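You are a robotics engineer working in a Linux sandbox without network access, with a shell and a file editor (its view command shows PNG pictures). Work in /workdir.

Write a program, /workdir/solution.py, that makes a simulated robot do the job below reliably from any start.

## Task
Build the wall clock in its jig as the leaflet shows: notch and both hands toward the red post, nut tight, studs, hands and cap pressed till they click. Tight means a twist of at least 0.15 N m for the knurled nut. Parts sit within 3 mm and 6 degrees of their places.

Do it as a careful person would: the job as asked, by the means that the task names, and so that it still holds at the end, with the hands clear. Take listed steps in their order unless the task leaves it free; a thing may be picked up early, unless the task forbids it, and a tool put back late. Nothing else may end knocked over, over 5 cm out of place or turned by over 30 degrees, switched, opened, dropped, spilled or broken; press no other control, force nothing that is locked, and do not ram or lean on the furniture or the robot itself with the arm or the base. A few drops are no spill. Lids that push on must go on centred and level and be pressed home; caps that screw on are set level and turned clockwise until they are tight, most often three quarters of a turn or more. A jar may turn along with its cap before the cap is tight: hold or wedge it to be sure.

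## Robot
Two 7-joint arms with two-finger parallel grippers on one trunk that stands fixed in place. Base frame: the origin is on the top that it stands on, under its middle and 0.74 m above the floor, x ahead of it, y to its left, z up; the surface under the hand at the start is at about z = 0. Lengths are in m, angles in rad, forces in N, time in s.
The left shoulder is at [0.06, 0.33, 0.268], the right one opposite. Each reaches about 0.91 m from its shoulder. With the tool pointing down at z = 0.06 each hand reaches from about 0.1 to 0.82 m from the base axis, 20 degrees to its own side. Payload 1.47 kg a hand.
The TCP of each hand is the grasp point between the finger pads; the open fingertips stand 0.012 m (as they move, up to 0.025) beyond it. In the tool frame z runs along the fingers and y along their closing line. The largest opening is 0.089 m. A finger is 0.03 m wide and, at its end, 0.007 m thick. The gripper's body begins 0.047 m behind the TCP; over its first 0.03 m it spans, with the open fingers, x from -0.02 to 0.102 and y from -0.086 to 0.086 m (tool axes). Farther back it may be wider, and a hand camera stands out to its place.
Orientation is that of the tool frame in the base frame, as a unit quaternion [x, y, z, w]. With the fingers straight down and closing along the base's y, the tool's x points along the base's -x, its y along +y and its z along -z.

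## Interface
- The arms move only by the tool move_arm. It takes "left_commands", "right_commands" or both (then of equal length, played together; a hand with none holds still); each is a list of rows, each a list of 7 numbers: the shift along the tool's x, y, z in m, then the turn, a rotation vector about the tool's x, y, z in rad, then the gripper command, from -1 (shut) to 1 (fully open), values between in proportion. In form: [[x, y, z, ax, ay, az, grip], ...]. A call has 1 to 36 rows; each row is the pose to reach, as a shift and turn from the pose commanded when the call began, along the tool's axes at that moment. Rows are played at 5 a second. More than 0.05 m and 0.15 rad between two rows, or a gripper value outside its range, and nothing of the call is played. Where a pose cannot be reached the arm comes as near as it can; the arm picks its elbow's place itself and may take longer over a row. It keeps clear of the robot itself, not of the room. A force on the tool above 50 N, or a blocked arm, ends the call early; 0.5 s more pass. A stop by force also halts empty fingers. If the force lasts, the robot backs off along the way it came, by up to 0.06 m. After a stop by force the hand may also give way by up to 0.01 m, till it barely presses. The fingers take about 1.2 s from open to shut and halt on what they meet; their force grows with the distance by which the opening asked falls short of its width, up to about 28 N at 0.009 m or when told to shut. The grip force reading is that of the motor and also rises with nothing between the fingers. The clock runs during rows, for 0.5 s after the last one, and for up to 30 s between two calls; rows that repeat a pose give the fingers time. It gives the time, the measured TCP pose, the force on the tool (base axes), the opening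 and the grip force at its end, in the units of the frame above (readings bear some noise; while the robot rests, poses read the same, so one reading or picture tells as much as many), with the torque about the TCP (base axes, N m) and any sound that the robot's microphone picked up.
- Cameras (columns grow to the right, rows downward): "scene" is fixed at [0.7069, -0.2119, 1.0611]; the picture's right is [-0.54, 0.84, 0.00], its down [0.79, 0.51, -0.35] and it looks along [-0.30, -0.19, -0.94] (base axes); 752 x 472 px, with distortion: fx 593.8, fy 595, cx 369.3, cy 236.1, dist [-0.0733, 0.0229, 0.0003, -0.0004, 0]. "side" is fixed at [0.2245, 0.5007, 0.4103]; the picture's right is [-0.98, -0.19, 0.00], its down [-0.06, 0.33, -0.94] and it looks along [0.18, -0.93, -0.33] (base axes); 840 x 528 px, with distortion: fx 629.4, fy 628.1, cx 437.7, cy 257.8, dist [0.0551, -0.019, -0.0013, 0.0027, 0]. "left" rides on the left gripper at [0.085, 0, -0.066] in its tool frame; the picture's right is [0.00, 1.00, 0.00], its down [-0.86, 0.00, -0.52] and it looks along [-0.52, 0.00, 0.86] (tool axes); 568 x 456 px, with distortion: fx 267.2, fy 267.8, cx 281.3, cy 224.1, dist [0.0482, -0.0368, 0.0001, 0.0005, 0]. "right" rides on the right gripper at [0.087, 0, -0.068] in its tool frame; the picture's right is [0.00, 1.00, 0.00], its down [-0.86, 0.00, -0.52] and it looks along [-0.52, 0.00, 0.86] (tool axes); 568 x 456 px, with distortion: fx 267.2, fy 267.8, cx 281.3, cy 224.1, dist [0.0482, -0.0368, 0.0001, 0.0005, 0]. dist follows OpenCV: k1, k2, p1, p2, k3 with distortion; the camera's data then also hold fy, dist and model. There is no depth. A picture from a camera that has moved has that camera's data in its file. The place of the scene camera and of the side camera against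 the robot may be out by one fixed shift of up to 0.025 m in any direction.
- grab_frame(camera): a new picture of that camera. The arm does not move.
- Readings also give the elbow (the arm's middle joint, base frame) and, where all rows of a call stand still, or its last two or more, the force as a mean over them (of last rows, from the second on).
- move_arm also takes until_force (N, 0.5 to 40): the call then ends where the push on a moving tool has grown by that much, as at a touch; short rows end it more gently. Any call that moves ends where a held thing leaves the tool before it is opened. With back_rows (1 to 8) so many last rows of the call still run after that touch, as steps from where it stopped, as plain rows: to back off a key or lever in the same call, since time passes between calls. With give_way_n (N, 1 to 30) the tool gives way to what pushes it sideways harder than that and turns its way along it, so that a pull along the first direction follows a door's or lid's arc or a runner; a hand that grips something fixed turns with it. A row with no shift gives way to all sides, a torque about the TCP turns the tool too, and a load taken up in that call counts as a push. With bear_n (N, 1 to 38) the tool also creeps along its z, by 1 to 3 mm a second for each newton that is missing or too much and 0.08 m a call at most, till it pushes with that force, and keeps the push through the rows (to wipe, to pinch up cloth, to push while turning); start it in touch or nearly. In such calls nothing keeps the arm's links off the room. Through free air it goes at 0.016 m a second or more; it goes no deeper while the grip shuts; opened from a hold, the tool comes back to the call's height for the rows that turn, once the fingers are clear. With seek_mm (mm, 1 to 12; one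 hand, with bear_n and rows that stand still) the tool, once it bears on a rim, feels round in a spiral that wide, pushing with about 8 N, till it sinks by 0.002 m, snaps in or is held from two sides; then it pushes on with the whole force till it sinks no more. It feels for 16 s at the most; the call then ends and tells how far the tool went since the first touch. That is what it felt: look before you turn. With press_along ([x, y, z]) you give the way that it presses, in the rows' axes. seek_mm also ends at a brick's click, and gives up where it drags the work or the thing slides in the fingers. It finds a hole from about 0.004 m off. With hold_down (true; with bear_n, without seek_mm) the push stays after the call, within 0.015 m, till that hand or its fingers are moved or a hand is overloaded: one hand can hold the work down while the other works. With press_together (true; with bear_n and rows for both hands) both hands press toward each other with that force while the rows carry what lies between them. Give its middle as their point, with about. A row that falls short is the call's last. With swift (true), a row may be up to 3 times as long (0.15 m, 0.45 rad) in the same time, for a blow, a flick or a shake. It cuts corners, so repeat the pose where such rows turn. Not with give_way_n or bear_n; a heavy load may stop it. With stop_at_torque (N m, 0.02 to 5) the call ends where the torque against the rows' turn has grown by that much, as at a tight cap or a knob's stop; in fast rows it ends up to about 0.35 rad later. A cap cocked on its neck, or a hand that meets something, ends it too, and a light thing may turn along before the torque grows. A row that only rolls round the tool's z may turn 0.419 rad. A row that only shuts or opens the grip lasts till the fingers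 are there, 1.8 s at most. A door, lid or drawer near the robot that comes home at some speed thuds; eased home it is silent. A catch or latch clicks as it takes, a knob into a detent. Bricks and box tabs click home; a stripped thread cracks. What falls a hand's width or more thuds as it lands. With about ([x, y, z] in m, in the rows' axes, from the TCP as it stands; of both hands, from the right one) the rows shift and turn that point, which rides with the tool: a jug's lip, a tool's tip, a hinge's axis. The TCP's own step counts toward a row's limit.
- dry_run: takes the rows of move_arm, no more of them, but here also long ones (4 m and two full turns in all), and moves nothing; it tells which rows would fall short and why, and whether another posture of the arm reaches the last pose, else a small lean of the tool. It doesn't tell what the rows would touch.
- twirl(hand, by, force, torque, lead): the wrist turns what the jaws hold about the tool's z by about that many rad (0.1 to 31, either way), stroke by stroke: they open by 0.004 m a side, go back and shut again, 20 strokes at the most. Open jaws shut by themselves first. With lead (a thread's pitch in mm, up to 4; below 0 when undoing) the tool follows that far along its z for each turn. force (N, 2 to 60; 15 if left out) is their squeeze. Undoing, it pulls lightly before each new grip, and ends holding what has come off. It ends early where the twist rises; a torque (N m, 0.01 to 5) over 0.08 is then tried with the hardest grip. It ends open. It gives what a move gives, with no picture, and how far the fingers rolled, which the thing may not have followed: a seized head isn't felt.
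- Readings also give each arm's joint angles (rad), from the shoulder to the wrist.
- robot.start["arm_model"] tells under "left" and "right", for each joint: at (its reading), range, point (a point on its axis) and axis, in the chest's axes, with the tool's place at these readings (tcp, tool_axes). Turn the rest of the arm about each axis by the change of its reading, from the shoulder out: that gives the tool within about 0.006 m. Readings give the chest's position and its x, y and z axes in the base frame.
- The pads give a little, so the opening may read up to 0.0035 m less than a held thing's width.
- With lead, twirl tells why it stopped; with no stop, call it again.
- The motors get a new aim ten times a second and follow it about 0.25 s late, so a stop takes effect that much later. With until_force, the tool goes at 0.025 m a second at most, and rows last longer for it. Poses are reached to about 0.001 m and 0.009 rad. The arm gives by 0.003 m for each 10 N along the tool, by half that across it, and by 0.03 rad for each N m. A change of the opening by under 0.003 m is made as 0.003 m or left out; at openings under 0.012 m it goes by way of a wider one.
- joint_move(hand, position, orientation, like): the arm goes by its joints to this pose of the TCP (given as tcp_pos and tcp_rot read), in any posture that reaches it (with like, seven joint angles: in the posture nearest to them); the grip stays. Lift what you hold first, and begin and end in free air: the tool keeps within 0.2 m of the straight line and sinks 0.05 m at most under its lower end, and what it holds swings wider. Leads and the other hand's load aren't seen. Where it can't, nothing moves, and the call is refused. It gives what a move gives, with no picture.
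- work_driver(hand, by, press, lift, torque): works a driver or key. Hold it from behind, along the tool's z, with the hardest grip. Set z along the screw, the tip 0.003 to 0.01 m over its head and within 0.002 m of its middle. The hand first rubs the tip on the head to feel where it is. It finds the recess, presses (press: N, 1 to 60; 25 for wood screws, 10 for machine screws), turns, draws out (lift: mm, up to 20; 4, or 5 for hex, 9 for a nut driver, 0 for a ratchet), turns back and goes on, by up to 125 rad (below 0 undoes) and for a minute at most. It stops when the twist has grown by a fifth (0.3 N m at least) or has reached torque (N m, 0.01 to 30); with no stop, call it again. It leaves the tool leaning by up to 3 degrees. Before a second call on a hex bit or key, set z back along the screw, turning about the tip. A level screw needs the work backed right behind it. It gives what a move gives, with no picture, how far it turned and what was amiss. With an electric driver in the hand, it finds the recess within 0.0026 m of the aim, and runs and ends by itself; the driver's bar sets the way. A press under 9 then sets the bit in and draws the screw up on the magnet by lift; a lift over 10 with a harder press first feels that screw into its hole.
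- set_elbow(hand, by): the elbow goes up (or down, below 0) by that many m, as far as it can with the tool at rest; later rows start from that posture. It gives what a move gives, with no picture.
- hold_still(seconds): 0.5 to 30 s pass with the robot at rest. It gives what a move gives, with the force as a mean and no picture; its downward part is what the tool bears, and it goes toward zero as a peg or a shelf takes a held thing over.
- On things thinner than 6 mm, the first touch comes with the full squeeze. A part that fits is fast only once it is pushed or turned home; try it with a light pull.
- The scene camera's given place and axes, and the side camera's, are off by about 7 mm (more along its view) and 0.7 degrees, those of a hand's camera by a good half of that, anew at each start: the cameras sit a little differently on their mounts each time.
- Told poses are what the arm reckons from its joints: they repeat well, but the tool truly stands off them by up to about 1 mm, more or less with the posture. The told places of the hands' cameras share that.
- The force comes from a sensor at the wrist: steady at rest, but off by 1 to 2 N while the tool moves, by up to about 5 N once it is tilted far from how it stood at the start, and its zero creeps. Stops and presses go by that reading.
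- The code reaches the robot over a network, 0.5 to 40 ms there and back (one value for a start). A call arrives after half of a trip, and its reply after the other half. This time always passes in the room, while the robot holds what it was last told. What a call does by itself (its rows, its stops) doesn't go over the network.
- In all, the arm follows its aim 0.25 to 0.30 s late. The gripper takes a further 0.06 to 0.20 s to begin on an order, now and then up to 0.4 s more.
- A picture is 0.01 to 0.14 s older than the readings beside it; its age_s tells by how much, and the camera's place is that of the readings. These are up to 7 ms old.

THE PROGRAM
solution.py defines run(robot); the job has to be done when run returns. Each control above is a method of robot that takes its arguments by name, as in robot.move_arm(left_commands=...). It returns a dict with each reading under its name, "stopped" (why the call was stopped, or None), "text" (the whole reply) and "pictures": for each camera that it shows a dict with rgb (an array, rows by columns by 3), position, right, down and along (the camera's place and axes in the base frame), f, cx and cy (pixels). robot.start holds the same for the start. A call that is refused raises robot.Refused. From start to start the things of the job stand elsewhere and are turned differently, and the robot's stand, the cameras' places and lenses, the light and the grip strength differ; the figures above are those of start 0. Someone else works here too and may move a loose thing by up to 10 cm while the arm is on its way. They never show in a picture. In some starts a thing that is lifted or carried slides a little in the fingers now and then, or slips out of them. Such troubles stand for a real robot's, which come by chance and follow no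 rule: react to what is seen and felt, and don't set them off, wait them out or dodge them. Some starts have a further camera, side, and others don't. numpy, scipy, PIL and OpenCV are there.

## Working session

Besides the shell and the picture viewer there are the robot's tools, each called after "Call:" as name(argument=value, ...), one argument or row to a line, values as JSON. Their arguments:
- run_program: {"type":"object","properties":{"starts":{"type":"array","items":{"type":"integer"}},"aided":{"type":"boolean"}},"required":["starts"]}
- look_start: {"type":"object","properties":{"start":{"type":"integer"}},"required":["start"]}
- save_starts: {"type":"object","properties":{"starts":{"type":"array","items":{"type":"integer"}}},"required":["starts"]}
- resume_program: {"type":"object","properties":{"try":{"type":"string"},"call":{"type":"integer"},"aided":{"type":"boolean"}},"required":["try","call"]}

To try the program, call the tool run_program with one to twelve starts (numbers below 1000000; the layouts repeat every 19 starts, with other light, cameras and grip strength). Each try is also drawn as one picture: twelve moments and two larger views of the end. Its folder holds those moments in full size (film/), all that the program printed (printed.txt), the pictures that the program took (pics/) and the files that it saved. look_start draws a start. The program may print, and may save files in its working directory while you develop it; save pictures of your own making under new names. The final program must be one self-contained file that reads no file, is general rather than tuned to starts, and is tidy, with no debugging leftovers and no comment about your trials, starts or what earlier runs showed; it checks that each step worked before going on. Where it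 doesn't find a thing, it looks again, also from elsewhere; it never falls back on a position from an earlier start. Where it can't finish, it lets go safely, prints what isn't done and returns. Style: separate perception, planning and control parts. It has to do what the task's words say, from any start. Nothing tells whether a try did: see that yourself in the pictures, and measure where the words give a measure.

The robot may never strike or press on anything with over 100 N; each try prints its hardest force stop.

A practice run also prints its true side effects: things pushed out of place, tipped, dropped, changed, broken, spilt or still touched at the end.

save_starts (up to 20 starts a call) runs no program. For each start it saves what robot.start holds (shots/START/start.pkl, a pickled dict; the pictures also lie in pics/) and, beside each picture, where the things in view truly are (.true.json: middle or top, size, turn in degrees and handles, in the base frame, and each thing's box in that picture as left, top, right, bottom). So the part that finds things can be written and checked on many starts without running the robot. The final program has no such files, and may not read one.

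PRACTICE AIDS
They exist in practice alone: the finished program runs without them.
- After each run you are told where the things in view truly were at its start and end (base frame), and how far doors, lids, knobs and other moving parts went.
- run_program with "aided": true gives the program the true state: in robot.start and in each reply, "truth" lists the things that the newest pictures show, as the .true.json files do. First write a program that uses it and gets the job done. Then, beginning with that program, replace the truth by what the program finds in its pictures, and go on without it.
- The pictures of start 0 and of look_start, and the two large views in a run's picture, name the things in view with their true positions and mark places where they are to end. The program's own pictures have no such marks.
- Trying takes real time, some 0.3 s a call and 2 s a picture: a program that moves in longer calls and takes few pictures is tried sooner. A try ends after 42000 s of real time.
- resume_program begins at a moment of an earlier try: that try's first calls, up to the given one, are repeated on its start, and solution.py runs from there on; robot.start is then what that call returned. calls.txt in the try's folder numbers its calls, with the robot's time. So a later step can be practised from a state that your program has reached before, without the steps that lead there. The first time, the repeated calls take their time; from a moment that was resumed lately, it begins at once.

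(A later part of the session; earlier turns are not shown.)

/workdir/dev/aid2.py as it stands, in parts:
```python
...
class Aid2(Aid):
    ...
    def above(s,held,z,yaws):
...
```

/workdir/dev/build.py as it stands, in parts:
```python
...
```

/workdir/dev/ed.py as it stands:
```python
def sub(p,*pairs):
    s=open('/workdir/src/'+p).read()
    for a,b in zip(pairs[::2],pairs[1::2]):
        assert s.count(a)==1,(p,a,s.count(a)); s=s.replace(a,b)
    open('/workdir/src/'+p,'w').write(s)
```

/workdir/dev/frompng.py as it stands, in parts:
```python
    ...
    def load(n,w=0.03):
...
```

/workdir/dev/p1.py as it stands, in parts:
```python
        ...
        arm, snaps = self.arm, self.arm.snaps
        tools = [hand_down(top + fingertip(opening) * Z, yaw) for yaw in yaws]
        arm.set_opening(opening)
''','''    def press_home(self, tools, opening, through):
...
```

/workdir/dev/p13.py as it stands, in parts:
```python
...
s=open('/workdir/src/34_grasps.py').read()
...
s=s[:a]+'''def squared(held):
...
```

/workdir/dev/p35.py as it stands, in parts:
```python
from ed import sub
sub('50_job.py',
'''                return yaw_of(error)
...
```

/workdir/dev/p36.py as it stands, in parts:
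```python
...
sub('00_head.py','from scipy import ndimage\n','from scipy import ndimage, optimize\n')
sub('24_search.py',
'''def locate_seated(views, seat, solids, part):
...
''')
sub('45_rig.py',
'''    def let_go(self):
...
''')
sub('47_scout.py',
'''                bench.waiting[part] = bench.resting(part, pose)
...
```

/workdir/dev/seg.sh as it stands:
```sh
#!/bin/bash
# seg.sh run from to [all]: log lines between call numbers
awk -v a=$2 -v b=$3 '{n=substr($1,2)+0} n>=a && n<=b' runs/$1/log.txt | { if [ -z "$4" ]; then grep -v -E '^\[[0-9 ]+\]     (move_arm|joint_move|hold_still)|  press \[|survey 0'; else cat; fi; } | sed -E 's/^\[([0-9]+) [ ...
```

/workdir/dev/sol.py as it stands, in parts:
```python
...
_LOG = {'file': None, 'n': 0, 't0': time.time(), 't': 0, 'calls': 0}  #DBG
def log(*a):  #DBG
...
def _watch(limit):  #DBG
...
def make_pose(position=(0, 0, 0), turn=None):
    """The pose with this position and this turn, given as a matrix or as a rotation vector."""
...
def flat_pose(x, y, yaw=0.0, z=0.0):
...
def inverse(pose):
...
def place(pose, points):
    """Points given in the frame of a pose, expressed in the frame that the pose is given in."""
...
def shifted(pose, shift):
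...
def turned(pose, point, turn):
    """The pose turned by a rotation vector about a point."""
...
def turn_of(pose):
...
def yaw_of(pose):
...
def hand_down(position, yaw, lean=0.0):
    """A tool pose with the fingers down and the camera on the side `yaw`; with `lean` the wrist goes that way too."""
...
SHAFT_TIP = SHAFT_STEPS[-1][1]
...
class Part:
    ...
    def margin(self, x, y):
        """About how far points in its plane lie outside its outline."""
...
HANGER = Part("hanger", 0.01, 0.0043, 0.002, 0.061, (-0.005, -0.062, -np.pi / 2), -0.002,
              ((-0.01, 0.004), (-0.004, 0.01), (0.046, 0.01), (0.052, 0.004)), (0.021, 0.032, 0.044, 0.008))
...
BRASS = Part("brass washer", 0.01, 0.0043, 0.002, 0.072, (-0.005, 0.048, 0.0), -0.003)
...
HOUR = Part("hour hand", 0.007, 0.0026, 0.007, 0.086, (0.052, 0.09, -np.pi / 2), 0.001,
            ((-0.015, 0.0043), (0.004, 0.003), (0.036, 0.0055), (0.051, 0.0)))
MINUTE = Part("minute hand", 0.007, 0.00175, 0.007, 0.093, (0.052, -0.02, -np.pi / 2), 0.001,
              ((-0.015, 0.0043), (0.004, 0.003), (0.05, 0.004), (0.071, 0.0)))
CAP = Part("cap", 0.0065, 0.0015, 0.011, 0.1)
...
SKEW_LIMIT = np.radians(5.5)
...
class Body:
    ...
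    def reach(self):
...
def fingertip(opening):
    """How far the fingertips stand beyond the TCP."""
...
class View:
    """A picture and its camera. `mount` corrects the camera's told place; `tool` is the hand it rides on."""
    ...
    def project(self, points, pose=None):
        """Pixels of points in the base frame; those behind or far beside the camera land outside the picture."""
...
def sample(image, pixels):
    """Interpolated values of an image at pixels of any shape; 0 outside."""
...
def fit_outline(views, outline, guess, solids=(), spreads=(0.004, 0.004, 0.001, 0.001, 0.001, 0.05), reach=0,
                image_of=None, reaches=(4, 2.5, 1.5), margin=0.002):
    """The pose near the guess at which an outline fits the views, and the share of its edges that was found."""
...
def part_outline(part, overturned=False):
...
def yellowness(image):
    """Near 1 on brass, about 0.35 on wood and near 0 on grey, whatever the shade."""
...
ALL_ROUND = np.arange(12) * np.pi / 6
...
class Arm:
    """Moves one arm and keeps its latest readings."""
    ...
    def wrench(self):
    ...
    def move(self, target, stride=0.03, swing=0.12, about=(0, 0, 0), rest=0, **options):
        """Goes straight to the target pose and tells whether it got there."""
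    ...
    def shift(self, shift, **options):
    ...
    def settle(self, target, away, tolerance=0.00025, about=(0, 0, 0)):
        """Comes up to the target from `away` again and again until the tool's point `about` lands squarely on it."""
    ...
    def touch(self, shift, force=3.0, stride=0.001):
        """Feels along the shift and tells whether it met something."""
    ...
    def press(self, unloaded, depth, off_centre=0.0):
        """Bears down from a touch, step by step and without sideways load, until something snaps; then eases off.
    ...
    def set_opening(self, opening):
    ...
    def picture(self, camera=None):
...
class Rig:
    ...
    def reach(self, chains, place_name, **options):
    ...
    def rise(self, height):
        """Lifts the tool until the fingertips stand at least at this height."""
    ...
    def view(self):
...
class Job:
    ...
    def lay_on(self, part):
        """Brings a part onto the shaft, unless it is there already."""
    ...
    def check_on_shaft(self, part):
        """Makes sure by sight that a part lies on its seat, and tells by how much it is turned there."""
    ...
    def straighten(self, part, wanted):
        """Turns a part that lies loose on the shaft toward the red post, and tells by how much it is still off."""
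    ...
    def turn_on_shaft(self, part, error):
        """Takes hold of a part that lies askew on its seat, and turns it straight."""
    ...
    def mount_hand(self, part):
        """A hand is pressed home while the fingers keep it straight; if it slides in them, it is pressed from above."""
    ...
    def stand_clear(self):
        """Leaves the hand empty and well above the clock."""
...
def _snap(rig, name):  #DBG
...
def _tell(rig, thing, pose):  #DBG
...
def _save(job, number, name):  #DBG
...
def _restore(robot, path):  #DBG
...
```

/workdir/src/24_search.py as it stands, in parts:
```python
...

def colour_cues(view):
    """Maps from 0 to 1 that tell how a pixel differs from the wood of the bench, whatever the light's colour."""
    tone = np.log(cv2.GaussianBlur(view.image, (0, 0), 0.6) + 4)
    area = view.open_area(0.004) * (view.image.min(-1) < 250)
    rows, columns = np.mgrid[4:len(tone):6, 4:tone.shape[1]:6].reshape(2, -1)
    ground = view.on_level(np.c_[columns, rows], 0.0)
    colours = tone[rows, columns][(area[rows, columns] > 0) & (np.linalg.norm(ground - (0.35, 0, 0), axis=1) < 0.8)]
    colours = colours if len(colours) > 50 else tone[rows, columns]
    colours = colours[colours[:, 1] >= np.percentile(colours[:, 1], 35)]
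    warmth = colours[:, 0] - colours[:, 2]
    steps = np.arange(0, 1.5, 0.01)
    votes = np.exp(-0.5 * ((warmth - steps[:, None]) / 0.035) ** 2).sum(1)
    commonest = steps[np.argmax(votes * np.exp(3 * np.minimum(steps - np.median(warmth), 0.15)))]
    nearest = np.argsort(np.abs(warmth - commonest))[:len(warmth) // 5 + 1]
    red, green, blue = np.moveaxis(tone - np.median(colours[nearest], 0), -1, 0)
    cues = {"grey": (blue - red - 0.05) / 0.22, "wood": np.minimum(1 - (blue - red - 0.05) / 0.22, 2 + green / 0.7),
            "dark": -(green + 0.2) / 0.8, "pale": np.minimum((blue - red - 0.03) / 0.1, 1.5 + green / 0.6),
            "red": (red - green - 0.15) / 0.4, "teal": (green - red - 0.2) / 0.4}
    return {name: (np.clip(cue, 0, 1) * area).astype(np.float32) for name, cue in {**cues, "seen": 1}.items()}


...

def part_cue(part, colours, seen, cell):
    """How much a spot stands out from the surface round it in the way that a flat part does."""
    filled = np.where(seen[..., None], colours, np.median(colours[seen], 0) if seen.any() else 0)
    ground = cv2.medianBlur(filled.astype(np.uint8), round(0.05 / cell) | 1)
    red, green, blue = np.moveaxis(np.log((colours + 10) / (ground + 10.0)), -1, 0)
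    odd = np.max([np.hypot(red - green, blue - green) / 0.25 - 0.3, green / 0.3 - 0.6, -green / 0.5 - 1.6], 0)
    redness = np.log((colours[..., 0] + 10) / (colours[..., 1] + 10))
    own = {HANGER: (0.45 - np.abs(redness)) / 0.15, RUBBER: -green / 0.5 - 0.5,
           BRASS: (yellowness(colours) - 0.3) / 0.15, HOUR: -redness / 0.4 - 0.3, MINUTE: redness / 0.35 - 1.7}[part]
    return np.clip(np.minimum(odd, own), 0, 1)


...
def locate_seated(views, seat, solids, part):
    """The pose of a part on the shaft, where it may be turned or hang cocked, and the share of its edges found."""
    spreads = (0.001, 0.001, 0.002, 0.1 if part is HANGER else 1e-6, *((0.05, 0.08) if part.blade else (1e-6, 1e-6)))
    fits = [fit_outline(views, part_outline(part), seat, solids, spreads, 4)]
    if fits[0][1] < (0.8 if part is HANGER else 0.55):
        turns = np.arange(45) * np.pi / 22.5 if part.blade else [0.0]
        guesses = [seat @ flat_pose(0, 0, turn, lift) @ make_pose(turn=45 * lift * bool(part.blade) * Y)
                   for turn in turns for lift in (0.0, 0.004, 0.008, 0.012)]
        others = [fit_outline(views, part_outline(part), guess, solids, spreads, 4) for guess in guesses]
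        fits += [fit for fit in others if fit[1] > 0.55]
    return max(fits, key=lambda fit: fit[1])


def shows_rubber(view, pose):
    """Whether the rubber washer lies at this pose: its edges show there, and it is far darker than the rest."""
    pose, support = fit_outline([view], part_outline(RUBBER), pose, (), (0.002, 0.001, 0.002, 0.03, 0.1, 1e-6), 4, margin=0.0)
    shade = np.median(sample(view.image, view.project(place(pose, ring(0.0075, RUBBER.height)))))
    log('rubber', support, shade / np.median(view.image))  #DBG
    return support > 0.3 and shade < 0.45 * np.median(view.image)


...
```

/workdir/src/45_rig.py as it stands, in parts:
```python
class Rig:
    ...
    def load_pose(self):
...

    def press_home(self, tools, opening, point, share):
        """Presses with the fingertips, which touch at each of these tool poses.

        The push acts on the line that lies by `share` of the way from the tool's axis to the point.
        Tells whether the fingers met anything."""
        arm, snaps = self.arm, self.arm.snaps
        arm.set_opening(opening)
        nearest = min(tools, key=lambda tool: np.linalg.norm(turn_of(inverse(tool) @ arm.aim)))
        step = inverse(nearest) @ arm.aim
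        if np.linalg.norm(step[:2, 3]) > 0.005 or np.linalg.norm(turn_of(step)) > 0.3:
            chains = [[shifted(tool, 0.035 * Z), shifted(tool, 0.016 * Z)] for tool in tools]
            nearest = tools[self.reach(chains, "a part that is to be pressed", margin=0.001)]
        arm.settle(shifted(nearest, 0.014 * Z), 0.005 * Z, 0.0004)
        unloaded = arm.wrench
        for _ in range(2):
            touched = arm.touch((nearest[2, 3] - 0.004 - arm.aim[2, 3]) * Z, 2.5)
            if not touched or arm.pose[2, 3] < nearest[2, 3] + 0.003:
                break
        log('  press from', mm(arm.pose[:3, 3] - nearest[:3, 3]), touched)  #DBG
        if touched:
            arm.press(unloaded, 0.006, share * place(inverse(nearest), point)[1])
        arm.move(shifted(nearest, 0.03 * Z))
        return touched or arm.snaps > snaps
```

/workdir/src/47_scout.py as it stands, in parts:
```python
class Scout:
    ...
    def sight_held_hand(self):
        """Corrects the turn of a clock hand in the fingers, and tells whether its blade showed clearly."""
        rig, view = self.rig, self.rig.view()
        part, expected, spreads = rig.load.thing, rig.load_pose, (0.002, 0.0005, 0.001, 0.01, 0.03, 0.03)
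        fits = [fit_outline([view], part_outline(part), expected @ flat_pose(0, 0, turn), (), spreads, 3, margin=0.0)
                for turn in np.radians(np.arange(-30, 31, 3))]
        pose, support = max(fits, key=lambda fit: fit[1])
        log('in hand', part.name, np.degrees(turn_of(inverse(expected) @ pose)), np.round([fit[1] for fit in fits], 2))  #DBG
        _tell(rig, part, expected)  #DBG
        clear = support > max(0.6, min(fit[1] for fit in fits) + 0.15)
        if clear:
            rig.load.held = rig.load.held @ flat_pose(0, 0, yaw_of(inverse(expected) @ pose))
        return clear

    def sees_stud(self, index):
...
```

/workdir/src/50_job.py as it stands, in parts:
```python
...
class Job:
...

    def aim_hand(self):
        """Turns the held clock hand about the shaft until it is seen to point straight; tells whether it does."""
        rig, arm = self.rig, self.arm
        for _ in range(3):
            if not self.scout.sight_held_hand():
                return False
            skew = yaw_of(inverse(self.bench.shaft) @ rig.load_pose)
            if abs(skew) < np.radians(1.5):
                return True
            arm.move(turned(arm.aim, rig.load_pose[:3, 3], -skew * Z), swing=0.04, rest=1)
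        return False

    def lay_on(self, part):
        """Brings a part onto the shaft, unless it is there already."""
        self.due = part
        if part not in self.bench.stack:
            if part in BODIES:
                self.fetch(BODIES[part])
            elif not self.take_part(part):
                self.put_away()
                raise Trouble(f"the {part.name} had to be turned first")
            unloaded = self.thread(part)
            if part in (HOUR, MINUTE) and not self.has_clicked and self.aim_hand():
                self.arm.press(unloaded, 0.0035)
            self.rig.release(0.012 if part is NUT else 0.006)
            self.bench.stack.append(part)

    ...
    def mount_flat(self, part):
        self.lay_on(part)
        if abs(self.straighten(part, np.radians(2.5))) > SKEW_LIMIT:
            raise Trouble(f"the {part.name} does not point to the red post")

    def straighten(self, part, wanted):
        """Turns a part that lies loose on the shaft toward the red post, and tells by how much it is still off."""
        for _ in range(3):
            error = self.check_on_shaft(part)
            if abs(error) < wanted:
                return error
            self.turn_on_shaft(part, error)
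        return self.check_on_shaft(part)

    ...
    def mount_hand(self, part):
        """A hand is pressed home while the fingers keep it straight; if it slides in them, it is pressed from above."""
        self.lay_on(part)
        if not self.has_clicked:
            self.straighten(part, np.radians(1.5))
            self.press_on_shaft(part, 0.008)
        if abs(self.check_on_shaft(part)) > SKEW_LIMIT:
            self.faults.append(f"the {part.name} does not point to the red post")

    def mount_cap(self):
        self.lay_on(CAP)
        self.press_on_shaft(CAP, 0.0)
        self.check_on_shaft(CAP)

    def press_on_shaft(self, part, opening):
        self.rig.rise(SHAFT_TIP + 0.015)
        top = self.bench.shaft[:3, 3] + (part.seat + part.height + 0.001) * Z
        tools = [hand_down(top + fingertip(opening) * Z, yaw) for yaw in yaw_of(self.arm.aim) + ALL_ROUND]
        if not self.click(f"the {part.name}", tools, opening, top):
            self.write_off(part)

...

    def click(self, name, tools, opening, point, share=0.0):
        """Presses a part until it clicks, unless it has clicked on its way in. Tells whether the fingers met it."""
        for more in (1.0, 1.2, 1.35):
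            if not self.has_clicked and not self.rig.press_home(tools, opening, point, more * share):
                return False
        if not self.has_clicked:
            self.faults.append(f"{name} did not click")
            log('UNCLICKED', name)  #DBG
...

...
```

```bash
cd /workdir && cat > dev/p37.py <<'EOF'
from ed import sub
sub('24_search.py',
'''def part_cue(part, colours, seen, cell):''',
'''def hand_cue(part, colours):
    """How much colours are like that of a clock hand."""
    redness = np.log((colours[..., 0] + 10) / (colours[..., 1] + 10))
    return np.clip(-redness / 0.4 - 0.3 if part is HOUR else redness / 0.35 - 1.7, 0, 1)


def part_cue(part, colours, seen, cell):''',
'''           BRASS: (yellowness(colours) - 0.3) / 0.15, HOUR: -redness / 0.4 - 0.3, MINUTE: redness / 0.35 - 1.7}[part]
''','''           BRASS: (yellowness(colours) - 0.3) / 0.15}.get(part, hand_cue(part, colours))
''',
'''def shows_rubber(view, pose):''',
'''def locate_blade(view, guess, part):
    """How far a clock hand under the fingers is turned from the guess, and how well its colour then fills its blade."""
    xs, ys = np.meshgrid(np.arange(-0.016, 0.075, 0.001), np.linspace(-0.008, 0.008, 33))
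    margins = part.margin(xs, ys)
    near = (margins < 0.002) & (np.hypot(xs, ys) > part.radius + 0.002)
    points, signs = np.c_[xs[near], ys[near], np.full(near.sum(), 0.0018)], -np.sign(margins[near])
    cue, poses = hand_cue(part, view.image), [guess @ flat_pose(0, 0, turn) for turn in np.radians(np.arange(360))]
    covers = [sample(cue, view.project(place(pose, points))) @ signs / np.sum(signs > 0) for pose in poses]
    spreads = (0.002, 0.0005, 0.001, 0.01, 0.03, 0.03)
    pose = fit_outline([view], part_outline(part), poses[np.argmax(covers)], (), spreads, 3, margin=0.0)[0]
    return yaw_of(inverse(guess) @ pose), max(covers)


def shows_rubber(view, pose):''',
'''    fits = [fit_outline(views, part_outline(part), seat, solids, spreads, 4)]
    if fits[0][1] < (0.8 if part is HANGER else 0.55):
        turns = np.arange(45) * np.pi / 22.5 if part.blade else [0.0]
        guesses = [seat @ flat_pose(0, 0, turn, lift) @ make_pose(turn=45 * lift * bool(part.blade) * Y)
                   for turn in turns for lift in (0.0, 0.004, 0.008, 0.012)]
        others = [fit_outline(views, part_outline(part), guess, solids, spreads, 4) for guess in guesses]
        fits += [fit for fit in others if fit[1] > 0.55]
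    return max(fits, key=lambda fit: fit[1])
''','''
    def best(turns, lifts):
        guesses = [seat @ flat_pose(0, 0, turn, lift) @ make_pose(turn=45 * lift * bool(part.blade) * Y) for turn in turns for lift in lifts]
        return max((fit_outline(views, part_outline(part), guess, solids, spreads, 4) for guess in guesses), key=lambda fit: fit[1])

    straight = best([0.0], (0.0, 0.002) if part in (HOUR, MINUTE) else [0.0])
    if straight[1] > (0.8 if part is HANGER else 0.55):
        return straight
    other = best(np.arange(45) * np.pi / 22.5 if part.blade else [0.0], (0.0, 0.004, 0.008, 0.012))
    return other if other[1] > max(straight[1], 0.55) else straight
''')
sub('47_scout.py',
'''        rig, view = self.rig, self.rig.view()
        part, expected, spreads = rig.load.thing, rig.load_pose, (0.002, 0.0005, 0.001, 0.01, 0.03, 0.03)
        fits = [fit_outline([view], part_outline(part), expected @ flat_pose(0, 0, turn), (), spreads, 3, margin=0.0)
                for turn in np.radians(np.arange(-30, 31, 3))]
        pose, support = max(fits, key=lambda fit: fit[1])
        log('in hand', part.name, np.degrees(turn_of(inverse(expected) @ pose)), np.round([fit[1] for fit in fits], 2))  #DBG
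        _tell(rig, part, expected)  #DBG
        clear = support > max(0.6, min(fit[1] for fit in fits) + 0.15)
        if clear:
            rig.load.held = rig.load.held @ flat_pose(0, 0, yaw_of(inverse(expected) @ pose))
        return clear
''','''        rig, view = self.rig, self.rig.view()
        turn, cover = locate_blade(view, rig.load_pose, rig.load.thing)
        log('in hand', rig.load.thing.name, [0, 0, np.degrees(turn)], cover)  #DBG
        _tell(rig, rig.load.thing, rig.load_pose)  #DBG
        if cover > 0.35:
            rig.load.held = rig.load.held @ flat_pose(0, 0, turn)
        return cover > 0.35
''')
EOF
cd dev && python3 p37.py && cd .. && grep -n "STEP 13" runs/056_start228/log.txt runs/056_start241/log.txt
cat > dev/e35.py <<'EOF'
RESUME='/workdir/runs/056_start228/state_13.pk'
def run(robot):
    _watch(5000)
    try:
        job=_restore(robot,RESUME); rig,arm,b=job.rig,job.arm,job.bench; part=HOUR
        job.lay_on(part); _save(job,20,'laid')
        seat=b.seat(part)
        def sight(name):
            v=View(arm.picture(),rig.mount,arm.pose,arm.opening); _snap(rig,name)
            t,c=locate_blade(v,shifted(b.seat(part),.001*Z),part)
            tr=[x for x in _LOG.get('truth') or [] if x['name']=='short hour hand']
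            log('SIGHT',name,round(np.degrees(t),1),round(c,2),'truth',[(x['yaw'],x['tilt']) for x in tr],'F',arm.wrench[:3])
        for k in range(6):
            job.straighten(part,np.radians(2.5))
            rig.rise(SHAFT_TIP+.015); opening=.008
            top=b.shaft[:3,3]+(part.seat+part.height+.001)*Z
            tools=[hand_down(top+fingertip(opening)*Z,yaw_of(seat)+yaw) for yaw in (0,np.pi)]
            arm.set_opening(opening)
            i=rig.reach([[shifted(t,.035*Z),shifted(t,.016*Z)] for t in tools],'x',margin=.001,bias=np.array([20*(k>=4),20*(k<4)])); tool=tools[i]
            log('TRIAL',k,i)
            arm.settle(shifted(tool,.014*Z),.005*Z,.0004); sight('above'); unloaded=arm.wrench
            arm.touch(-.018*Z,2.5); sight('touch')
            play=arm.play
            def spy(*a,**kw):
                r=play(*a,**kw); sight('step'); return r
            arm.play=spy; Arm.HARDEST_PRESS=20
            arm.press(unloaded,.006); del arm.play
            arm.move(shifted(tool,.03*Z)); sight('after')
            if job.has_clicked: break
    except BaseException: log(traceback.format_exc()); print('EXC')
EOF
python3 dev/build.py dev/e35.py; grep -n "def hand_down" -A8 src/*.py | head -12
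```

```text
runs/056_start228/log.txt:678:[620 1028 1452] STEP 13 the hour hand
runs/056_start241/log.txt:1004:[802 1318 1889] STEP 13 the hour hand
src/00_head.py:93:def hand_down(position, yaw, lean=0.0):
src/00_head.py-94-    """A tool pose with the fingers down and the camera on the side `yaw`; with `lean` the wrist goes that way too."""
src/00_head.py-95-    return flat_pose(*position[:2], yaw, position[2]) @ make_pose(turn=lean * Y) @ make_pose(turn=np.pi * X)
src/00_head.py-96-
src/00_head.py-97-
src/00_head.py-98-@dataclass
src/00_head.py-99-class Box:
src/00_head.py-100-    pose: np.ndarray
src/00_head.py-101-    half: np.ndarray
```

Call:
resume_program(
  try="056_start228",
  call=620,
  aided=true,
)

```text
start 228: the program ran to its end; ended at 1309 s after 281 calls; force stops 0; side effects: none; picture: runs/057_start228/film.png
truly, at the start (base frame, m): steel hanger middle [0.224, -0.14, 0.023], turned 45.0 degrees; rubber washer middle [0.354, -0.269, 0.024], turned 135.0 degrees; poured clock face middle [0.636, -0.592, 0.043], turned 104.0 degrees; brass washer middle [0.317, -0.233, 0.023], turned 135.0 degrees; knurled nut middle [0.146, -0.051, 0.005], turned 89.0 degrees; hour stud middle [0.417, -0.111, 0.006], turned -117.0 degrees; hour stud middle [0.334, -0.421, 0.006], turned 151.0 degrees; hour stud middle [0.52, -0.253, 0.006], turned 13.0 degrees; hour stud middle [0.257, -0.405, 0.006], turned -51.0 degrees; short hour hand middle [0.295, -0.291, 0.026], turned 45.0 degrees; long minute hand middle [0.21, -0.207, 0.026], turned 45.0 degrees; white cap middle [0.196, -0.318, 0.006], turned 131.0 degrees; clock movement middle [0.463, -0.428, 0.075], turned 135.0 degrees; leaflet middle [0.268, -0.664, 0.133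], turned 144.0 degrees; parts board middle [0.28, -0.202, 0.011], turned 135.0 degrees; drying stand middle [0.636, -0.592, 0.02], turned 104.0 degrees
truly, at the end (base frame, m): steel hanger middle [0.448, -0.442, 0.062], turned 133.0 degrees; rubber washer middle [0.462, -0.427, 0.064], turned 104.0 degrees; poured clock face middle [0.463, -0.428, 0.068], turned 135.0 degrees; brass washer middle [0.463, -0.427, 0.072], turned 104.0 degrees; knurled nut middle [0.463, -0.428, 0.078], turned -3.0 degrees; hour stud middle [0.407, -0.371, 0.074], turned 84.0 degrees; hour stud middle [0.52, -0.372, 0.074], turned 102.0 degrees; hour stud middle [0.406, -0.484, 0.074], turned 81.0 degrees; hour stud middle [0.519, -0.485, 0.074], turned 81.0 degrees; short hour hand middle [0.45, -0.438, 0.089], turned 131.0 degrees; long minute hand middle [0.21, -0.207, 0.026], turned 45.0 degrees; white cap middle [0.196, -0.318, 0.006], turned 131.0 degrees; clock movement middle [0.463, -0.428, 0.075], turned 135.0 degrees; drying stand middle [0.636, -0.592, 0.02], turned 104.0 degrees; leaflet middle [0.268, -0.664, 0.133], turned 144.0 degrees; parts board middle [0.28, -0.202, 0.011], turned 135.0 degrees
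```

```bash
cd /workdir; grep -E "SIGHT|TRIAL|seated|in hand|STEP|Trace|Error" runs/057_start228/log.txt | cut -c1-130
```

```text
[643 1062 1426] in hand hour hand [0, 0, np.float64(-0.3473012383961193)] 0.5988909850873233
[650 1073 1441] in hand hour hand [0, 0, np.float64(-0.008764042624803917)] 0.5923182241253335
[660 1085 1473] STEP 20 laid
[667 1091 1478] seated hour hand [-0.35 -0.15  2.71] [-0.0472  6.133  -1.0482] 0.8711340206185567
[670 1096 1481] TRIAL 0 0
[672 1097 1483] SIGHT above -1.0 0.8 truth [(134.0, 5)] F [-0.2  0.2  0.2]
[674 1101 1487] SIGHT touch -1.1 0.79 truth [(134.0, 0)] F [-0.4  0.   0.7]
[676 1102 1491] SIGHT step -1.3 0.76 truth [(134.0, 0)] F [ 0.7 -0.6  3. ]
[678 1104 1495] SIGHT step -1.3 0.77 truth [(134.0, 0)] F [-0.4  0.5  8.6]
[680 1105 1499] SIGHT step -1.2 0.78 truth [(134.0, 0)] F [ 0.7 -0.9 11.1]
[682 1106 1503] SIGHT step -1.2 0.8 truth [(134.0, 0)] F [ 0.2  0.9 14.4]
[684 1107 1507] SIGHT step -1.2 0.79 truth [(134.0, 0)] F [ 0.6 -0.1 19. ]
[686 1109 1511] SIGHT step -1.1 0.8 truth [(134.0, 0)] F [-0.2  0.  21. ]
[688 1110 1514] SIGHT step -1.6 0.79 truth [(133.0, 0)] F [-0.4  0.   1.3]
[690 1111 1516] SIGHT after -4.2 0.74 truth [(131.0, 5)] F [-0.1 -0.1 -0.3]
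[696 1116 1521] seated hour hand [-0.56 -0.08  2.47] [-0.      5.7541 -4.2985] 0.8737373737373737
[712 1136 1539] seated hour hand [-0.59 -0.17  2.14] [-0.      5.8926  0.0008] 0.8838383838383839
[715 1139 1541] TRIAL 1 0
[718 1142 1543] SIGHT above -0.2 0.79 truth [(135.0, 5)] F [-0.6  0.2  0.3]
[720 1146 1548] SIGHT touch -0.6 0.77 truth [(134.0, 0)] F [-0.3 -0.1  0.8]
[722 1147 1551] SIGHT step -0.6 0.78 truth [(134.0, 0)] F [ 0.2 -0.6  3.4]
[724 1148 1555] SIGHT step -0.7 0.78 truth [(134.0, 0)] F [-0.4  0.3  8.3]
[726 1149 1559] SIGHT step -0.5 0.78 truth [(134.0, 0)] F [-0.4  0.2 11.6]
[728 1151 1563] SIGHT step -0.7 0.78 truth [(134.0, 0)] F [ 1.1 -0.1 14. ]
[730 1152 1567] SIGHT step -0.7 0.79 truth [(134.0, 0)] F [-0.7  0.5 19.7]
[732 1153 1570] SIGHT step -0.7 0.79 truth [(134.0, 0)] F [ 0.2 -0.2 19.4]
[734 1154 1574] SIGHT step -0.7 0.79 truth [(134.0, 0)] F [-0.2  0.  21.1]
[736 1156 1579] SIGHT step -0.8 0.78 truth [(134.0, 0)] F [-0.4 -0.2  0.9]
[738 1157 1581] SIGHT after -3.1 0.77 truth [(132.0, 5)] F [-0.4  0.3  0.1]
[744 1162 1586] seated hour hand [-0.32  0.08  2.22] [-0.1447  6.2987 -3.2132] 0.8484848484848485
[759 1181 1603] seated hour hand [-0.5  -0.19  1.99] [0.0847 6.1081 1.8813] 0.8434343434343434
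[762 1184 1605] TRIAL 2 0
[764 1185 1606] SIGHT above 1.7 0.79 truth [(137.0, 5)] F [-0.4  0.1  0.1]
[766 1189 1610] SIGHT touch 0.3 0.79 truth [(135.0, 0)] F [-0.4  0.1  0.6]
[768 1190 1614] SIGHT step 0.6 0.79 truth [(136.0, 0)] F [1.6 0.5 3. ]
[770 1192 1618] SIGHT step 0.5 0.79 truth [(136.0, 0)] F [-0.6 -0.3  8.4]
[772 1193 1621] SIGHT step 0.6 0.77 truth [(136.0, 0)] F [-0.3  0.  11.6]
[774 1194 1625] SIGHT step 0.7 0.79 truth [(136.0, 0)] F [ 0.1  0.9 14.6]
[776 1195 1629] SIGHT step 0.5 0.78 truth [(136.0, 0)] F [ 0.2 -1.1 18.9]
[778 1197 1633] SIGHT step 0.5 0.78 truth [(136.0, 0)] F [ 0.1  0.  20.8]
[780 1198 1637] SIGHT step 0.7 0.78 truth [(136.0, 0)] F [-0.4  0.   1.2]
[782 1199 1640] SIGHT after -1.9 0.79 truth [(133.0, 5)] F [-0.3  0.1 -0.4]
[788 1204 1644] seated hour hand [-0.55 -0.12  2.  ] [-0.      5.8188 -1.9577] 0.8939393939393939
[791 1207 1646] TRIAL 3 0
[793 1208 1648] SIGHT above -2.0 0.79 truth [(133.0, 5)] F [-0.4  0.1  0.2]
[795 1212 1652] SIGHT touch -3.6 0.8 truth [(131.0, 0)] F [-0.7  0.3  0.6]
[797 1214 1656] SIGHT step -3.9 0.78 truth [(131.0, 0)] F [ 0.8 -0.5  2.8]
[799 1215 1660] SIGHT step -3.8 0.78 truth [(131.0, 0)] F [-0.3  0.5  8.1]
[801 1216 1663] SIGHT step -3.7 0.78 truth [(131.0, 0)] F [-0.2  0.  11.4]
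[803 1217 1667] SIGHT step -3.6 0.76 truth [(131.0, 0)] F [ 1.7  0.4 13.5]
[805 1218 1671] SIGHT step -3.6 0.75 truth [(131.0, 0)] F [-0.8 -0.7 17.9]
[807 1220 1675] SIGHT step -3.6 0.77 truth [(131.0, 0)] F [-0.8  0.2 22.5]
[809 1221 1679] SIGHT step -4.1 0.77 truth [(131.0, 0)] F [-0.6  0.   1.2]
[811 1222 1681] SIGHT after -5.2 0.76 truth [(130.0, 5)] F [-0.4  0.4  0. ]
[817 1228 1686] seated hour hand [-0.32 -0.16  2.04] [-0.246   6.3728 -5.4626] 0.8686868686868687
[833 1248 1704] seated hour hand [-0.53 -0.09  2.62] [-0.      5.8256  3.6746] 0.8787878787878788
[847 1265 1720] seated hour hand [-0.46 -0.05  2.09] [-0.      6.0326  0.6751] 0.8686868686868687
[850 1269 1723] TRIAL 4 1
[852 1270 1724] SIGHT above 0.2 0.66 truth [(136.0, 5)] F [-0.3 -0.1  0.1]
[854 1274 1729] SIGHT touch 0.3 0.63 truth [(136.0, 0)] F [-0.5  0.2  0.6]
[856 1276 1732] SIGHT step 0.6 0.62 truth [(135.0, 0)] F [-0.9 -0.1  5.2]
[858 1277 1736] SIGHT step -0.1 0.62 truth [(135.0, 0)] F [ 0.9 -0.1  7.7]
[860 1278 1739] SIGHT step 0.2 0.62 truth [(135.0, 0)] F [-0.5  0.3 11.8]
[862 1279 1743] SIGHT step 0.1 0.63 truth [(135.0, 0)] F [ 1.   0.1 15.3]
[864 1281 1747] SIGHT step -0.1 0.59 truth [(135.0, 0)] F [ 0.8 -0.3 18.5]
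[866 1282 1751] SIGHT step -0.5 0.6 truth [(135.0, 0)] F [-0.3  0.  20.7]
[868 1283 1756] SIGHT step 0.3 0.61 truth [(135.0, 0)] F [-0.6  0.3  1.2]
[870 1284 1759] SIGHT after -0.9 0.71 truth [(134.0, 5)] F [-0.8  0.6  0.2]
[876 1290 1763] seated hour hand [-0.42 -0.1   2.1 ] [-0.0623  5.9852 -1.3839] 0.9020618556701031
[879 1292 1765] TRIAL 5 1
[881 1294 1766] SIGHT above -0.0 0.67 truth [(134.0, 5)] F [-0.7  0.3 -0.1]
[883 1298 1771] SIGHT touch -2.7 0.53 truth [(132.0, 0)] F [-0.8  0.1  0.3]
[885 1299 1775] SIGHT step -2.7 0.53 truth [(132.0, 0)] F [-1.2 -0.3  5. ]
[887 1300 1778] SIGHT step -2.7 0.54 truth [(132.0, 0)] F [ 1.4 -0.5  7.1]
[889 1301 1782] SIGHT step -2.6 0.54 truth [(132.0, 0)] F [ 0.3  0.9 10.9]
[891 1303 1786] SIGHT step -2.9 0.55 truth [(132.0, 0)] F [-0.7 -0.4 14.5]
[893 1304 1790] SIGHT step -2.8 0.54 truth [(132.0, 0)] F [-0.8  0.4 19.4]
[895 1305 1793] SIGHT step -2.8 0.55 truth [(132.0, 0)] F [ 0.1 -0.1 19. ]
[897 1306 1797] SIGHT step -2.6 0.54 truth [(132.0, 0)] F [-0.5 -0.3 20.9]
[899 1308 1802] SIGHT step -2.9 0.54 truth [(132.0, 0)] F [-0.6  0.3  0.9]
[901 1309 1804] SIGHT after -4.4 0.66 truth [(131.0, 5)] F [-0.6  0.2 -0.4]
```

```bash
cd /workdir && cat > dev/t84.py <<'EOF'
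import re, glob
out=[]
for r in sorted(glob.glob('runs/05[56]*')+glob.glob('runs/04[035]*')):
    try: L=open(r+'/log.txt').read().split('\n')
    except: continue
    for k,l in enumerate(L):
        if 'in hand' in l:
            j=k+1; seq=[]
            while j<len(L) and ('TRUTH' in L[j]): j+=1
            while j+1<len(L) and '  press [' in L[j+1]:
                f=re.findall(r'\[([^\]]*)\]',L[j+1]); seq.append((float(f[1].split()[2]),float(f[2].split()[2]),'True' in L[j+1])); j+=2
            if seq:
                pre=[s for s in seq if not s[2]]
                out.append((pre[-1][1] if pre else 0, r[5:], seq[-1][2], [(round(a),b) for a,b,c in seq]))
for o in sorted(out)[:24]: print(o)
print(len(out))
EOF
python3 dev/t84.py
```

```text
(-5.0, '040_start37', False, [(5, -0.1), (9, -0.2), (13, -0.2), (16, -0.3), (21, -0.3), (25, -0.5), (24, -2.8), (22, -5.0)])
(-4.6, '055_start216', False, [(3, -0.1), (8, -0.1), (12, -0.2), (14, -0.4), (19, -0.5), (22, -0.5), (24, -1.9), (21, -4.6)])
(-4.4, '056_start228', False, [(3, -0.1), (8, -0.2), (11, -0.2), (14, -0.3), (19, -0.3), (22, -0.4), (23, -2.3), (23, -4.4)])
(-4.4, '056_start241', False, [(4, -0.2), (8, -0.3), (11, -0.3), (15, -0.5), (19, -0.5), (21, -0.6), (24, -0.7), (24, -2.1), (25, -4.4)])
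(-4.3, '043_start55', False, [(4, 0.0), (9, -0.1), (14, -0.2), (18, -0.3), (21, -0.3), (24, -1.1), (24, -2.7), (24, -4.3)])
(-4.3, '056_start246', False, [(5, -0.2), (7, -0.4), (11, -0.7), (16, -1.0), (18, -1.1), (23, -1.2), (24, -3.4), (25, -4.3)])
(-3.9, '055_start224', False, [(5, -0.1), (7, -0.1), (11, -0.2), (16, -0.3), (20, -0.3), (24, -0.4), (24, -2.7), (24, -3.9)])
(-3.9, '056_start230', False, [(4, -0.1), (7, -0.1), (11, -0.2), (14, -0.2), (18, -0.3), (22, -0.3), (24, -0.5), (24, -2.5), (28, -2.7), (32, -2.9), (35, -3.3), (36, -3.9)])
(-3.8, '056_start238', False, [(5, -0.1), (8, -0.2), (12, -0.3), (15, -0.3), (19, -0.4), (23, -0.5), (24, -2.3), (24, -3.8)])
(-3.7, '056_start241', False, [(4, -0.1), (7, -0.1), (10, -0.2), (14, -0.2), (18, -0.3), (23, -0.3), (24, -1.3), (24, -2.5), (28, -2.7), (32, -2.9), (34, -3.7)])
(-3.7, '056_start243', False, [(4, 0.0), (9, -0.2), (12, -0.2), (16, -0.2), (22, -0.3), (24, -1.2), (24, -3.1), (26, -3.7)])
(-3.6, '056_start240', False, [(4, -0.1), (8, -0.2), (11, -0.3), (16, -0.5), (19, -0.5), (23, -0.7), (24, -1.7), (28, -2.3), (32, -2.7), (34, -3.0), (37, -3.6)])
(-3.5, '056_start232', False, [(4, -0.1), (8, -0.2), (12, -0.3), (15, -0.3), (18, -0.4), (23, -0.5), (24, -1.9), (25, -3.4), (29, -3.5)])
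(-3.2, '056_start235', True, [(4, -0.1), (9, -0.2), (12, -0.3), (16, -0.3), (18, -0.3), (22, -0.4), (24, -1.9), (24, -3.2), (27, -4.1)])
(-3.0, '043_start54', True, [(5, -0.1), (9, -0.2), (12, -0.2), (16, -0.3), (21, -0.4), (24, -0.5), (24, -2.8), (28, -2.8), (32, -3.0), (34, -4.2)])
(-2.8, '056_start245', True, [(3, -0.1), (8, -0.2), (12, -0.3), (15, -0.3), (18, -0.3), (23, -0.5), (23, -2.8), (24, -4.0)])
(-0.6, '056_start232', True, [(5, -0.1), (8, -0.2), (13, -0.3), (16, -0.6), (19, -1.2)])
(-0.5, '040_start37', True, [(4, -0.2), (9, -0.3), (13, -0.3), (17, -0.4), (21, -0.5), (22, -1.6)])
(-0.5, '043_start41', True, [(5, -0.2), (8, -0.3), (13, -0.3), (16, -0.4), (19, -0.5), (21, -1.5)])
(-0.5, '043_start53', True, [(5, -0.2), (8, -0.2), (14, -0.3), (15, -0.3), (19, -0.4), (24, -0.5), (24, -2.1)])
(-0.5, '055_start215', True, [(5, -0.1), (8, -0.3), (12, -0.4), (15, -0.5), (17, -1.3)])
(-0.5, '055_start226', True, [(3, 0.0), (8, -0.2), (12, -0.2), (16, -0.3), (19, -0.3), (22, -0.5), (23, -1.6)])
(-0.5, '056_start229', True, [(5, -0.1), (8, -0.2), (10, -0.3), (16, -0.3), (19, -0.5), (21, -1.3)])
(-0.4, '040_start29', True, [(5, -0.1), (8, -0.2), (11, -0.3), (16, -0.4), (18, -0.4), (19, -1.5)])
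80
```

```bash
cd /workdir && cat > dev/p38.py <<'EOF'
from ed import sub
sub('50_job.py',
'''    def aim_hand(self):
        """Turns the held clock hand about the shaft until it is seen to point straight; tells whether it does."""
        rig, arm = self.rig, self.arm
        for _ in range(3):
            if not self.scout.sight_held_hand():
                return False
            skew = yaw_of(inverse(self.bench.shaft) @ rig.load_pose)
            if abs(skew) < np.radians(1.5):
                return True
            arm.move(turned(arm.aim, rig.load_pose[:3, 3], -skew * Z), swing=0.04, rest=1)
        return False
''','''    def aim_hand(self, part):
        """Turns the clock hand that the fingers hold or bear on until it is seen to point straight; tells if it does."""
        rig, arm, seat = self.rig, self.arm, self.bench.seat(part)
        hub = seat[:3, 3] + 0.001 * Z if rig.load is None else rig.load_pose[:3, 3]
        for _ in range(4):
            skew, cover = locate_blade(rig.view(), shifted(seat, hub - seat[:3, 3]), part)
            log('in hand', part.name, [0, 0, float(np.degrees(skew))], cover, 'aim', rig.load is None)  #DBG
            _tell(rig, part, seat)  #DBG
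            if cover < BLADE_COVER or abs(skew) < np.radians(1.2):
                return cover >= BLADE_COVER
            arm.move(turned(arm.aim, hub, -skew * Z), swing=0.04, rest=1)
        return False
''',
'''            if part in (HOUR, MINUTE) and not self.has_clicked and self.aim_hand():
                self.arm.press(unloaded, 0.0035)
''','''            if part in (HOUR, MINUTE) and not self.has_clicked and self.aim_hand(part):
                self.arm.press(unloaded, 0.001)
                self.arm.touch(-0.004 * Z)
''',
'''        """A hand is pressed home while the fingers keep it straight; if it slides in them, it is pressed from above."""
        self.lay_on(part)
        if not self.has_clicked:
            self.straighten(part, np.radians(1.5))
            self.press_on_shaft(part, 0.008)
''','''        """A hand is pressed home while the fingers keep it straight; if it slides in them, it is pressed from above."""

        def aim():
            self.arm.shift(-0.001 * Z)
            self.aim_hand(part)

        self.lay_on(part)
        if not self.has_clicked:
            self.straighten(part)
            self.press_on_shaft(part, 0.008, yaw_of(self.bench.shaft) + np.array([0, np.pi]), aim)
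''',
'''        if abs(self.straighten(part, np.radians(2.5))) > SKEW_LIMIT:''','''        if abs(self.straighten(part)) > SKEW_LIMIT:''',
'''    def straighten(self, part, wanted):''','''    def straighten(self, part):''',
'''            if abs(error) < wanted:''','''            if abs(error) < np.radians(2.5):''',
'''        self.press_on_shaft(CAP, 0.0)
''','''        self.press_on_shaft(CAP, 0.0, yaw_of(self.arm.aim) + ALL_ROUND)
''',
'''    def press_on_shaft(self, part, opening):''','''    def press_on_shaft(self, part, opening, yaws, on_touch=None):''',
'''for yaw in yaw_of(self.arm.aim) + ALL_ROUND]
        if not self.click(f"the {part.name}", tools, opening, top):''','''for yaw in yaws]
        if not self.click(f"the {part.name}", tools, opening, top, on_touch=on_touch):''',
'''    def click(self, name, tools, opening, point, share=0.0):''','''    def click(self, name, tools, opening, point, share=0.0, on_touch=None):''',
'''point, more * share):''','''point, more * share, on_touch):''')
sub('45_rig.py',
'''    def press_home(self, tools, opening, point, share):''','''    def press_home(self, tools, opening, point, share, on_touch):''',
'''        Tells whether the fingers met anything."""''','''        `on_touch` is called, if given, before it begins. Tells whether the fingers met anything."""''',
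'''        if touched:
            arm.press(unloaded, 0.006,''','''        if touched:
            if on_touch and arm.snaps == snaps:
                on_touch()
            arm.press(unloaded, 0.006,''')
sub('47_scout.py',
'''        """Corrects the turn of a clock hand in the fingers, and tells whether its blade showed clearly."""''',
'''        """Corrects the turn of a clock hand in the fingers, if its blade shows clearly."""''',
'''[0, 0, np.degrees(turn)]''','''[0, 0, float(np.degrees(turn))]''',
'''        if cover > 0.35:
            rig.load.held = rig.load.held @ flat_pose(0, 0, turn)
        return cover > 0.35
''','''        if cover >= BLADE_COVER:
            rig.load.held = rig.load.held @ flat_pose(0, 0, turn)
''')
EOF
cd dev && python3 p38.py && cd .. && grep -n "MISMATCH_LIMIT =\|SKEW_LIMIT =" -B1 -A1 src/*.py; sed -n 1,4p src/24_search.py
```

```text
src/10_models.py-72-BOARD_PARTS = (HANGER, RUBBER, BRASS, HOUR, MINUTE)
src/10_models.py:73:SKEW_LIMIT = np.radians(5.5)
src/10_models.py-74-
--
src/22_silhouettes.py-4-
src/22_silhouettes.py:5:MISMATCH_LIMIT = 0.2
src/22_silhouettes.py-6-
# ----------------------------------------------------------------------------------------------------------------------
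# Searching the bench by colour
# ----------------------------------------------------------------------------------------------------------------------
```

```bash
cd /workdir && python3 - <<'EOF'
p='src/24_search.py'; s=open(p).read()
s=s.replace('''-\n\ndef colour_cues''','''-\n\nBLADE_COVER = 0.35  # the least at which a clock hand counts as seen\n\n\ndef colour_cues''',1); open(p,'w').write(s)
EOF
sed -n 1,9p src/24_search.py
cat > dev/e36.py <<'EOF'
RESUME='/workdir/runs/056_start228/state_13.pk'
def run(robot):
    _watch(5000)
    try:
        job=_restore(robot,RESUME); rig,arm,b=job.rig,job.arm,job.bench; part=HOUR
        job.lay_on(part)
        for k,off in enumerate((8,-8,4,-4)):
            e=job.check_on_shaft(part); job.turn_on_shaft(part,e-np.radians(off))
            rig.rise(SHAFT_TIP+.015); top=b.shaft[:3,3]+(part.seat+part.height+.001)*Z
            tools=[hand_down(top+fingertip(.008)*Z,yaw_of(b.shaft)+np.pi*(k in (1,2)))]
            def aim():
                arm.shift(-.001*Z); log('AIMED',job.aim_hand(part))
            Arm.HARDEST_PRESS=10; log('TRIAL',k,off)
            rig.press_home(tools,.008,top,0,aim)
        Arm.HARDEST_PRESS=45; log('TRIAL real')
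        job.mount_hand(HOUR); job.mount_hand(MINUTE); log('FAULTS',job.faults); job.stand_clear()
    except BaseException: log(traceback.format_exc()); print('EXC')
EOF
python3 dev/build.py dev/e36.py
```

```text
# ----------------------------------------------------------------------------------------------------------------------
# Searching the bench by colour
# ----------------------------------------------------------------------------------------------------------------------

BLADE_COVER = 0.35  # the least at which a clock hand counts as seen


def colour_cues(view):
    """Maps from 0 to 1 that tell how a pixel differs from the wood of the bench, whatever the light's colour."""
```

Call:
resume_program(
  try="056_start228",
  call=620,
  aided=true,
)

```text
start 228: the program ran to its end; ended at 1323 s after 238 calls; force stops 0; side effects: none; picture: runs/058_start228/film.png
truly, at the start (base frame, m): steel hanger middle [0.224, -0.14, 0.023], turned 45.0 degrees; rubber washer middle [0.354, -0.269, 0.024], turned 135.0 degrees; poured clock face middle [0.636, -0.592, 0.043], turned 104.0 degrees; brass washer middle [0.317, -0.233, 0.023], turned 135.0 degrees; knurled nut middle [0.146, -0.051, 0.005], turned 89.0 degrees; hour stud middle [0.417, -0.111, 0.006], turned -117.0 degrees; hour stud middle [0.334, -0.421, 0.006], turned 151.0 degrees; hour stud middle [0.52, -0.253, 0.006], turned 13.0 degrees; hour stud middle [0.257, -0.405, 0.006], turned -51.0 degrees; short hour hand middle [0.295, -0.291, 0.026], turned 45.0 degrees; long minute hand middle [0.21, -0.207, 0.026], turned 45.0 degrees; white cap middle [0.196, -0.318, 0.006], turned 131.0 degrees; clock movement middle [0.463, -0.428, 0.075], turned 135.0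 degrees; leaflet middle [0.268, -0.664, 0.133], turned 144.0 degrees; parts board middle [0.28, -0.202, 0.011], turned 135.0 degrees; drying stand middle [0.636, -0.592, 0.02], turned 104.0 degrees
truly, at the end (base frame, m): poured clock face middle [0.463, -0.428, 0.068], turned 135.0 degrees; knurled nut middle [0.463, -0.427, 0.078], turned -3.0 degrees; hour stud middle [0.407, -0.371, 0.074], turned 84.0 degrees; hour stud middle [0.52, -0.372, 0.074], turned 102.0 degrees; hour stud middle [0.406, -0.484, 0.074], turned 81.0 degrees; hour stud middle [0.519, -0.485, 0.074], turned 81.0 degrees; short hour hand middle [0.451, -0.439, 0.089], turned 135.0 degrees; long minute hand middle [0.444, -0.446, 0.096], turned 135.0 degrees; white cap middle [0.196, -0.318, 0.006], turned 131.0 degrees; clock movement middle [0.463, -0.427, 0.075], turned 135.0 degrees; drying stand middle [0.636, -0.592, 0.02], turned 104.0 degrees; parts board middle [0.28, -0.202, 0.011], turned 135.0 degrees; leaflet middle [0.268, -0.664, 0.133], turned 144.0 degrees
```

```bash
cd /workdir; grep -E "AIMED|TRIAL|seated|in hand|STEP|Trace|Error|FAULTS|snap|press from" runs/058_start228/log.txt | cut -c1-130;  W=150 bash dev/seg.sh 058_start228 655 662 all
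```

```text
[644 1063 23] in hand hour hand [0, 0, -0.13024644255972315] 0.6099394115548764
[649 1072 35] in hand hour hand [0, 0, -0.09248457525276091] 0.5969571866693663 aim False
[666 1090 67] seated hour hand [-0.23 -0.08  2.28] [0.0029 5.9612 0.0639] 0.8865979381443299
[674 1102 78] TRIAL 0 8
[680 1113 85]   press from [ 0.64 -0.08 -0.8 ] True
[683 1115 90] in hand hour hand [0, 0, 6.1298134008334655] 0.7798372233636214 aim True
[686 1118 96] in hand hour hand [0, 0, 0.297481386041524] 0.7904566017754371 aim True
[686 1118 96] AIMED True
[697 1129 112] seated hour hand [-0.61 -0.16  2.05] [-0.      5.9032 -0.2414] 0.8232323232323232
[705 1140 122] TRIAL 1 -8
[711 1152 129]   press from [ 0.23 -0.39 -0.4 ] True
[714 1154 134] in hand hour hand [0, 0, -9.71574509888883] 0.2636944090336913 aim True
[714 1154 134] AIMED False
[724 1163 152] seated hour hand [-0.53  0.09  2.57] [  0.2249   6.1642 -10.2682] 0.9119170984455959
[732 1178 166] TRIAL 2 4
[737 1187 172]   press from [ 0.28  0.04 -0.6 ] True
[740 1188 176] in hand hour hand [0, 0, 2.1111408524326896] 0.5915410023404241 aim True
[743 1191 181] in hand hour hand [0, 0, 0.08473318755630958] 0.5708384057277829 aim True
[743 1191 181] AIMED True
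[753 1200 193] seated hour hand [-0.44  0.01  2.24] [-0.0965  6.0308 -2.1432] 0.865979381443299
[761 1211 203] TRIAL 3 -4
[766 1222 211]   press from [ 0.38 -0.18 -0.5 ] True
[769 1224 216] in hand hour hand [0, 0, -3.4665365256722134] 0.804973842078381 aim True
[772 1226 221] in hand hour hand [0, 0, 0.034853488999713717] 0.7842485882361966 aim True
[772 1226 221] AIMED True
[778 1233 238] TRIAL real
[784 1238 242] seated hour hand [-0.57 -0.1   2.14] [-0.      5.9732 -1.7175] 0.8585858585858586
[789 1246 247]   press from [ 0.32 -0.15 -0.6 ] True
[792 1248 252] in hand hour hand [0, 0, -2.8523846965457222] 0.7933869122547332 aim True
[795 1250 257] in hand hour hand [0, 0, -0.4105719162667436] 0.7834438614501201 aim True
[802 1258 274]     move_arm  p [ 463.2 -426.9  116.7] OFF [ -4.08  -6.83 -16.84] 0.031 F [ 1.7  0.  25.5] w 8.3 heard: snap
[810 1266 282] seated hour hand [-0.1  -0.23  0.34] [-0.      0.7723 -0.1091] 0.8838383838383839
[835 1296 304] in hand minute hand [0, 0, 0.8439472262450753] 0.8147530372144565
[843 1306 316] in hand minute hand [0, 0, -0.0698065548523501] 0.8206181583107207 aim False
[847 1311 327]     move_arm  p [ 462.8 -427.3  118.5] OFF [-3.08 -3.42 -8.7 ] 0.012 F [-0.6 -0.4 14.8] w 14.0 heard: snap
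[857 1322 339] seated minute hand [ 0.23 -0.31  1.57] [-0.0017  0.423  -0.0381] 0.8054474708171206
[857 1322 339] FAULTS []
655 move_arm p [ 463.2 -428.1 111.7] OFF [ 3.8 6.19 -14.91] 0.022 F [ 0.3 0.8 23.8] w 14.0 
655 press [ 0.6 0.3 23.5 0.06 -0.02 0.01] [-0. -0.51 -0.3 ] False at 1.42 turn [ 0.26 -0.12 -0.13]
656 move_arm p [ 462.9 -428.1 110. ] OFF [ 3.95 6.95 -15.68] 0.028 F [ 0.9 0.5 24.2] w 14.0 
656 press [ 1.2 0. 23.9 0.03 -0.04 0.01] [-0.3 -0.51 -2. ] False at 0.59 turn [ 0.11 -0.06 0.02]
657 move_arm p [ 463.2 -427.3 110.9] F [-0.3 0. -0.1] w 14.0 
658 move_arm {'until_force': 3.0} p [ 463.1 -427.3 110.4] OFF [ 0.14 -0.27 -2.4 ] 0.001 F [-0.3 0.1 0.6] w 14.0 stopped in row 4 (right hand): touch
659 move_arm p [ 463.1 -427.3 110.3] F [-0.3 0.2 0.4] w 20.0 
660 move_arm p [ 463.6 -427.5 145.5] F [-0.3 0.4 0. ] w 20.0 
661 joint_move p [ 449.9 -450.8 176.6] F [-0.3 -0.2 0.2] w 20.0 
662 hold_still {'seconds': 0.5} p [ 449.6 -450.7 177.1] F [-0.3 0.1 0.1] w 20.0 
```

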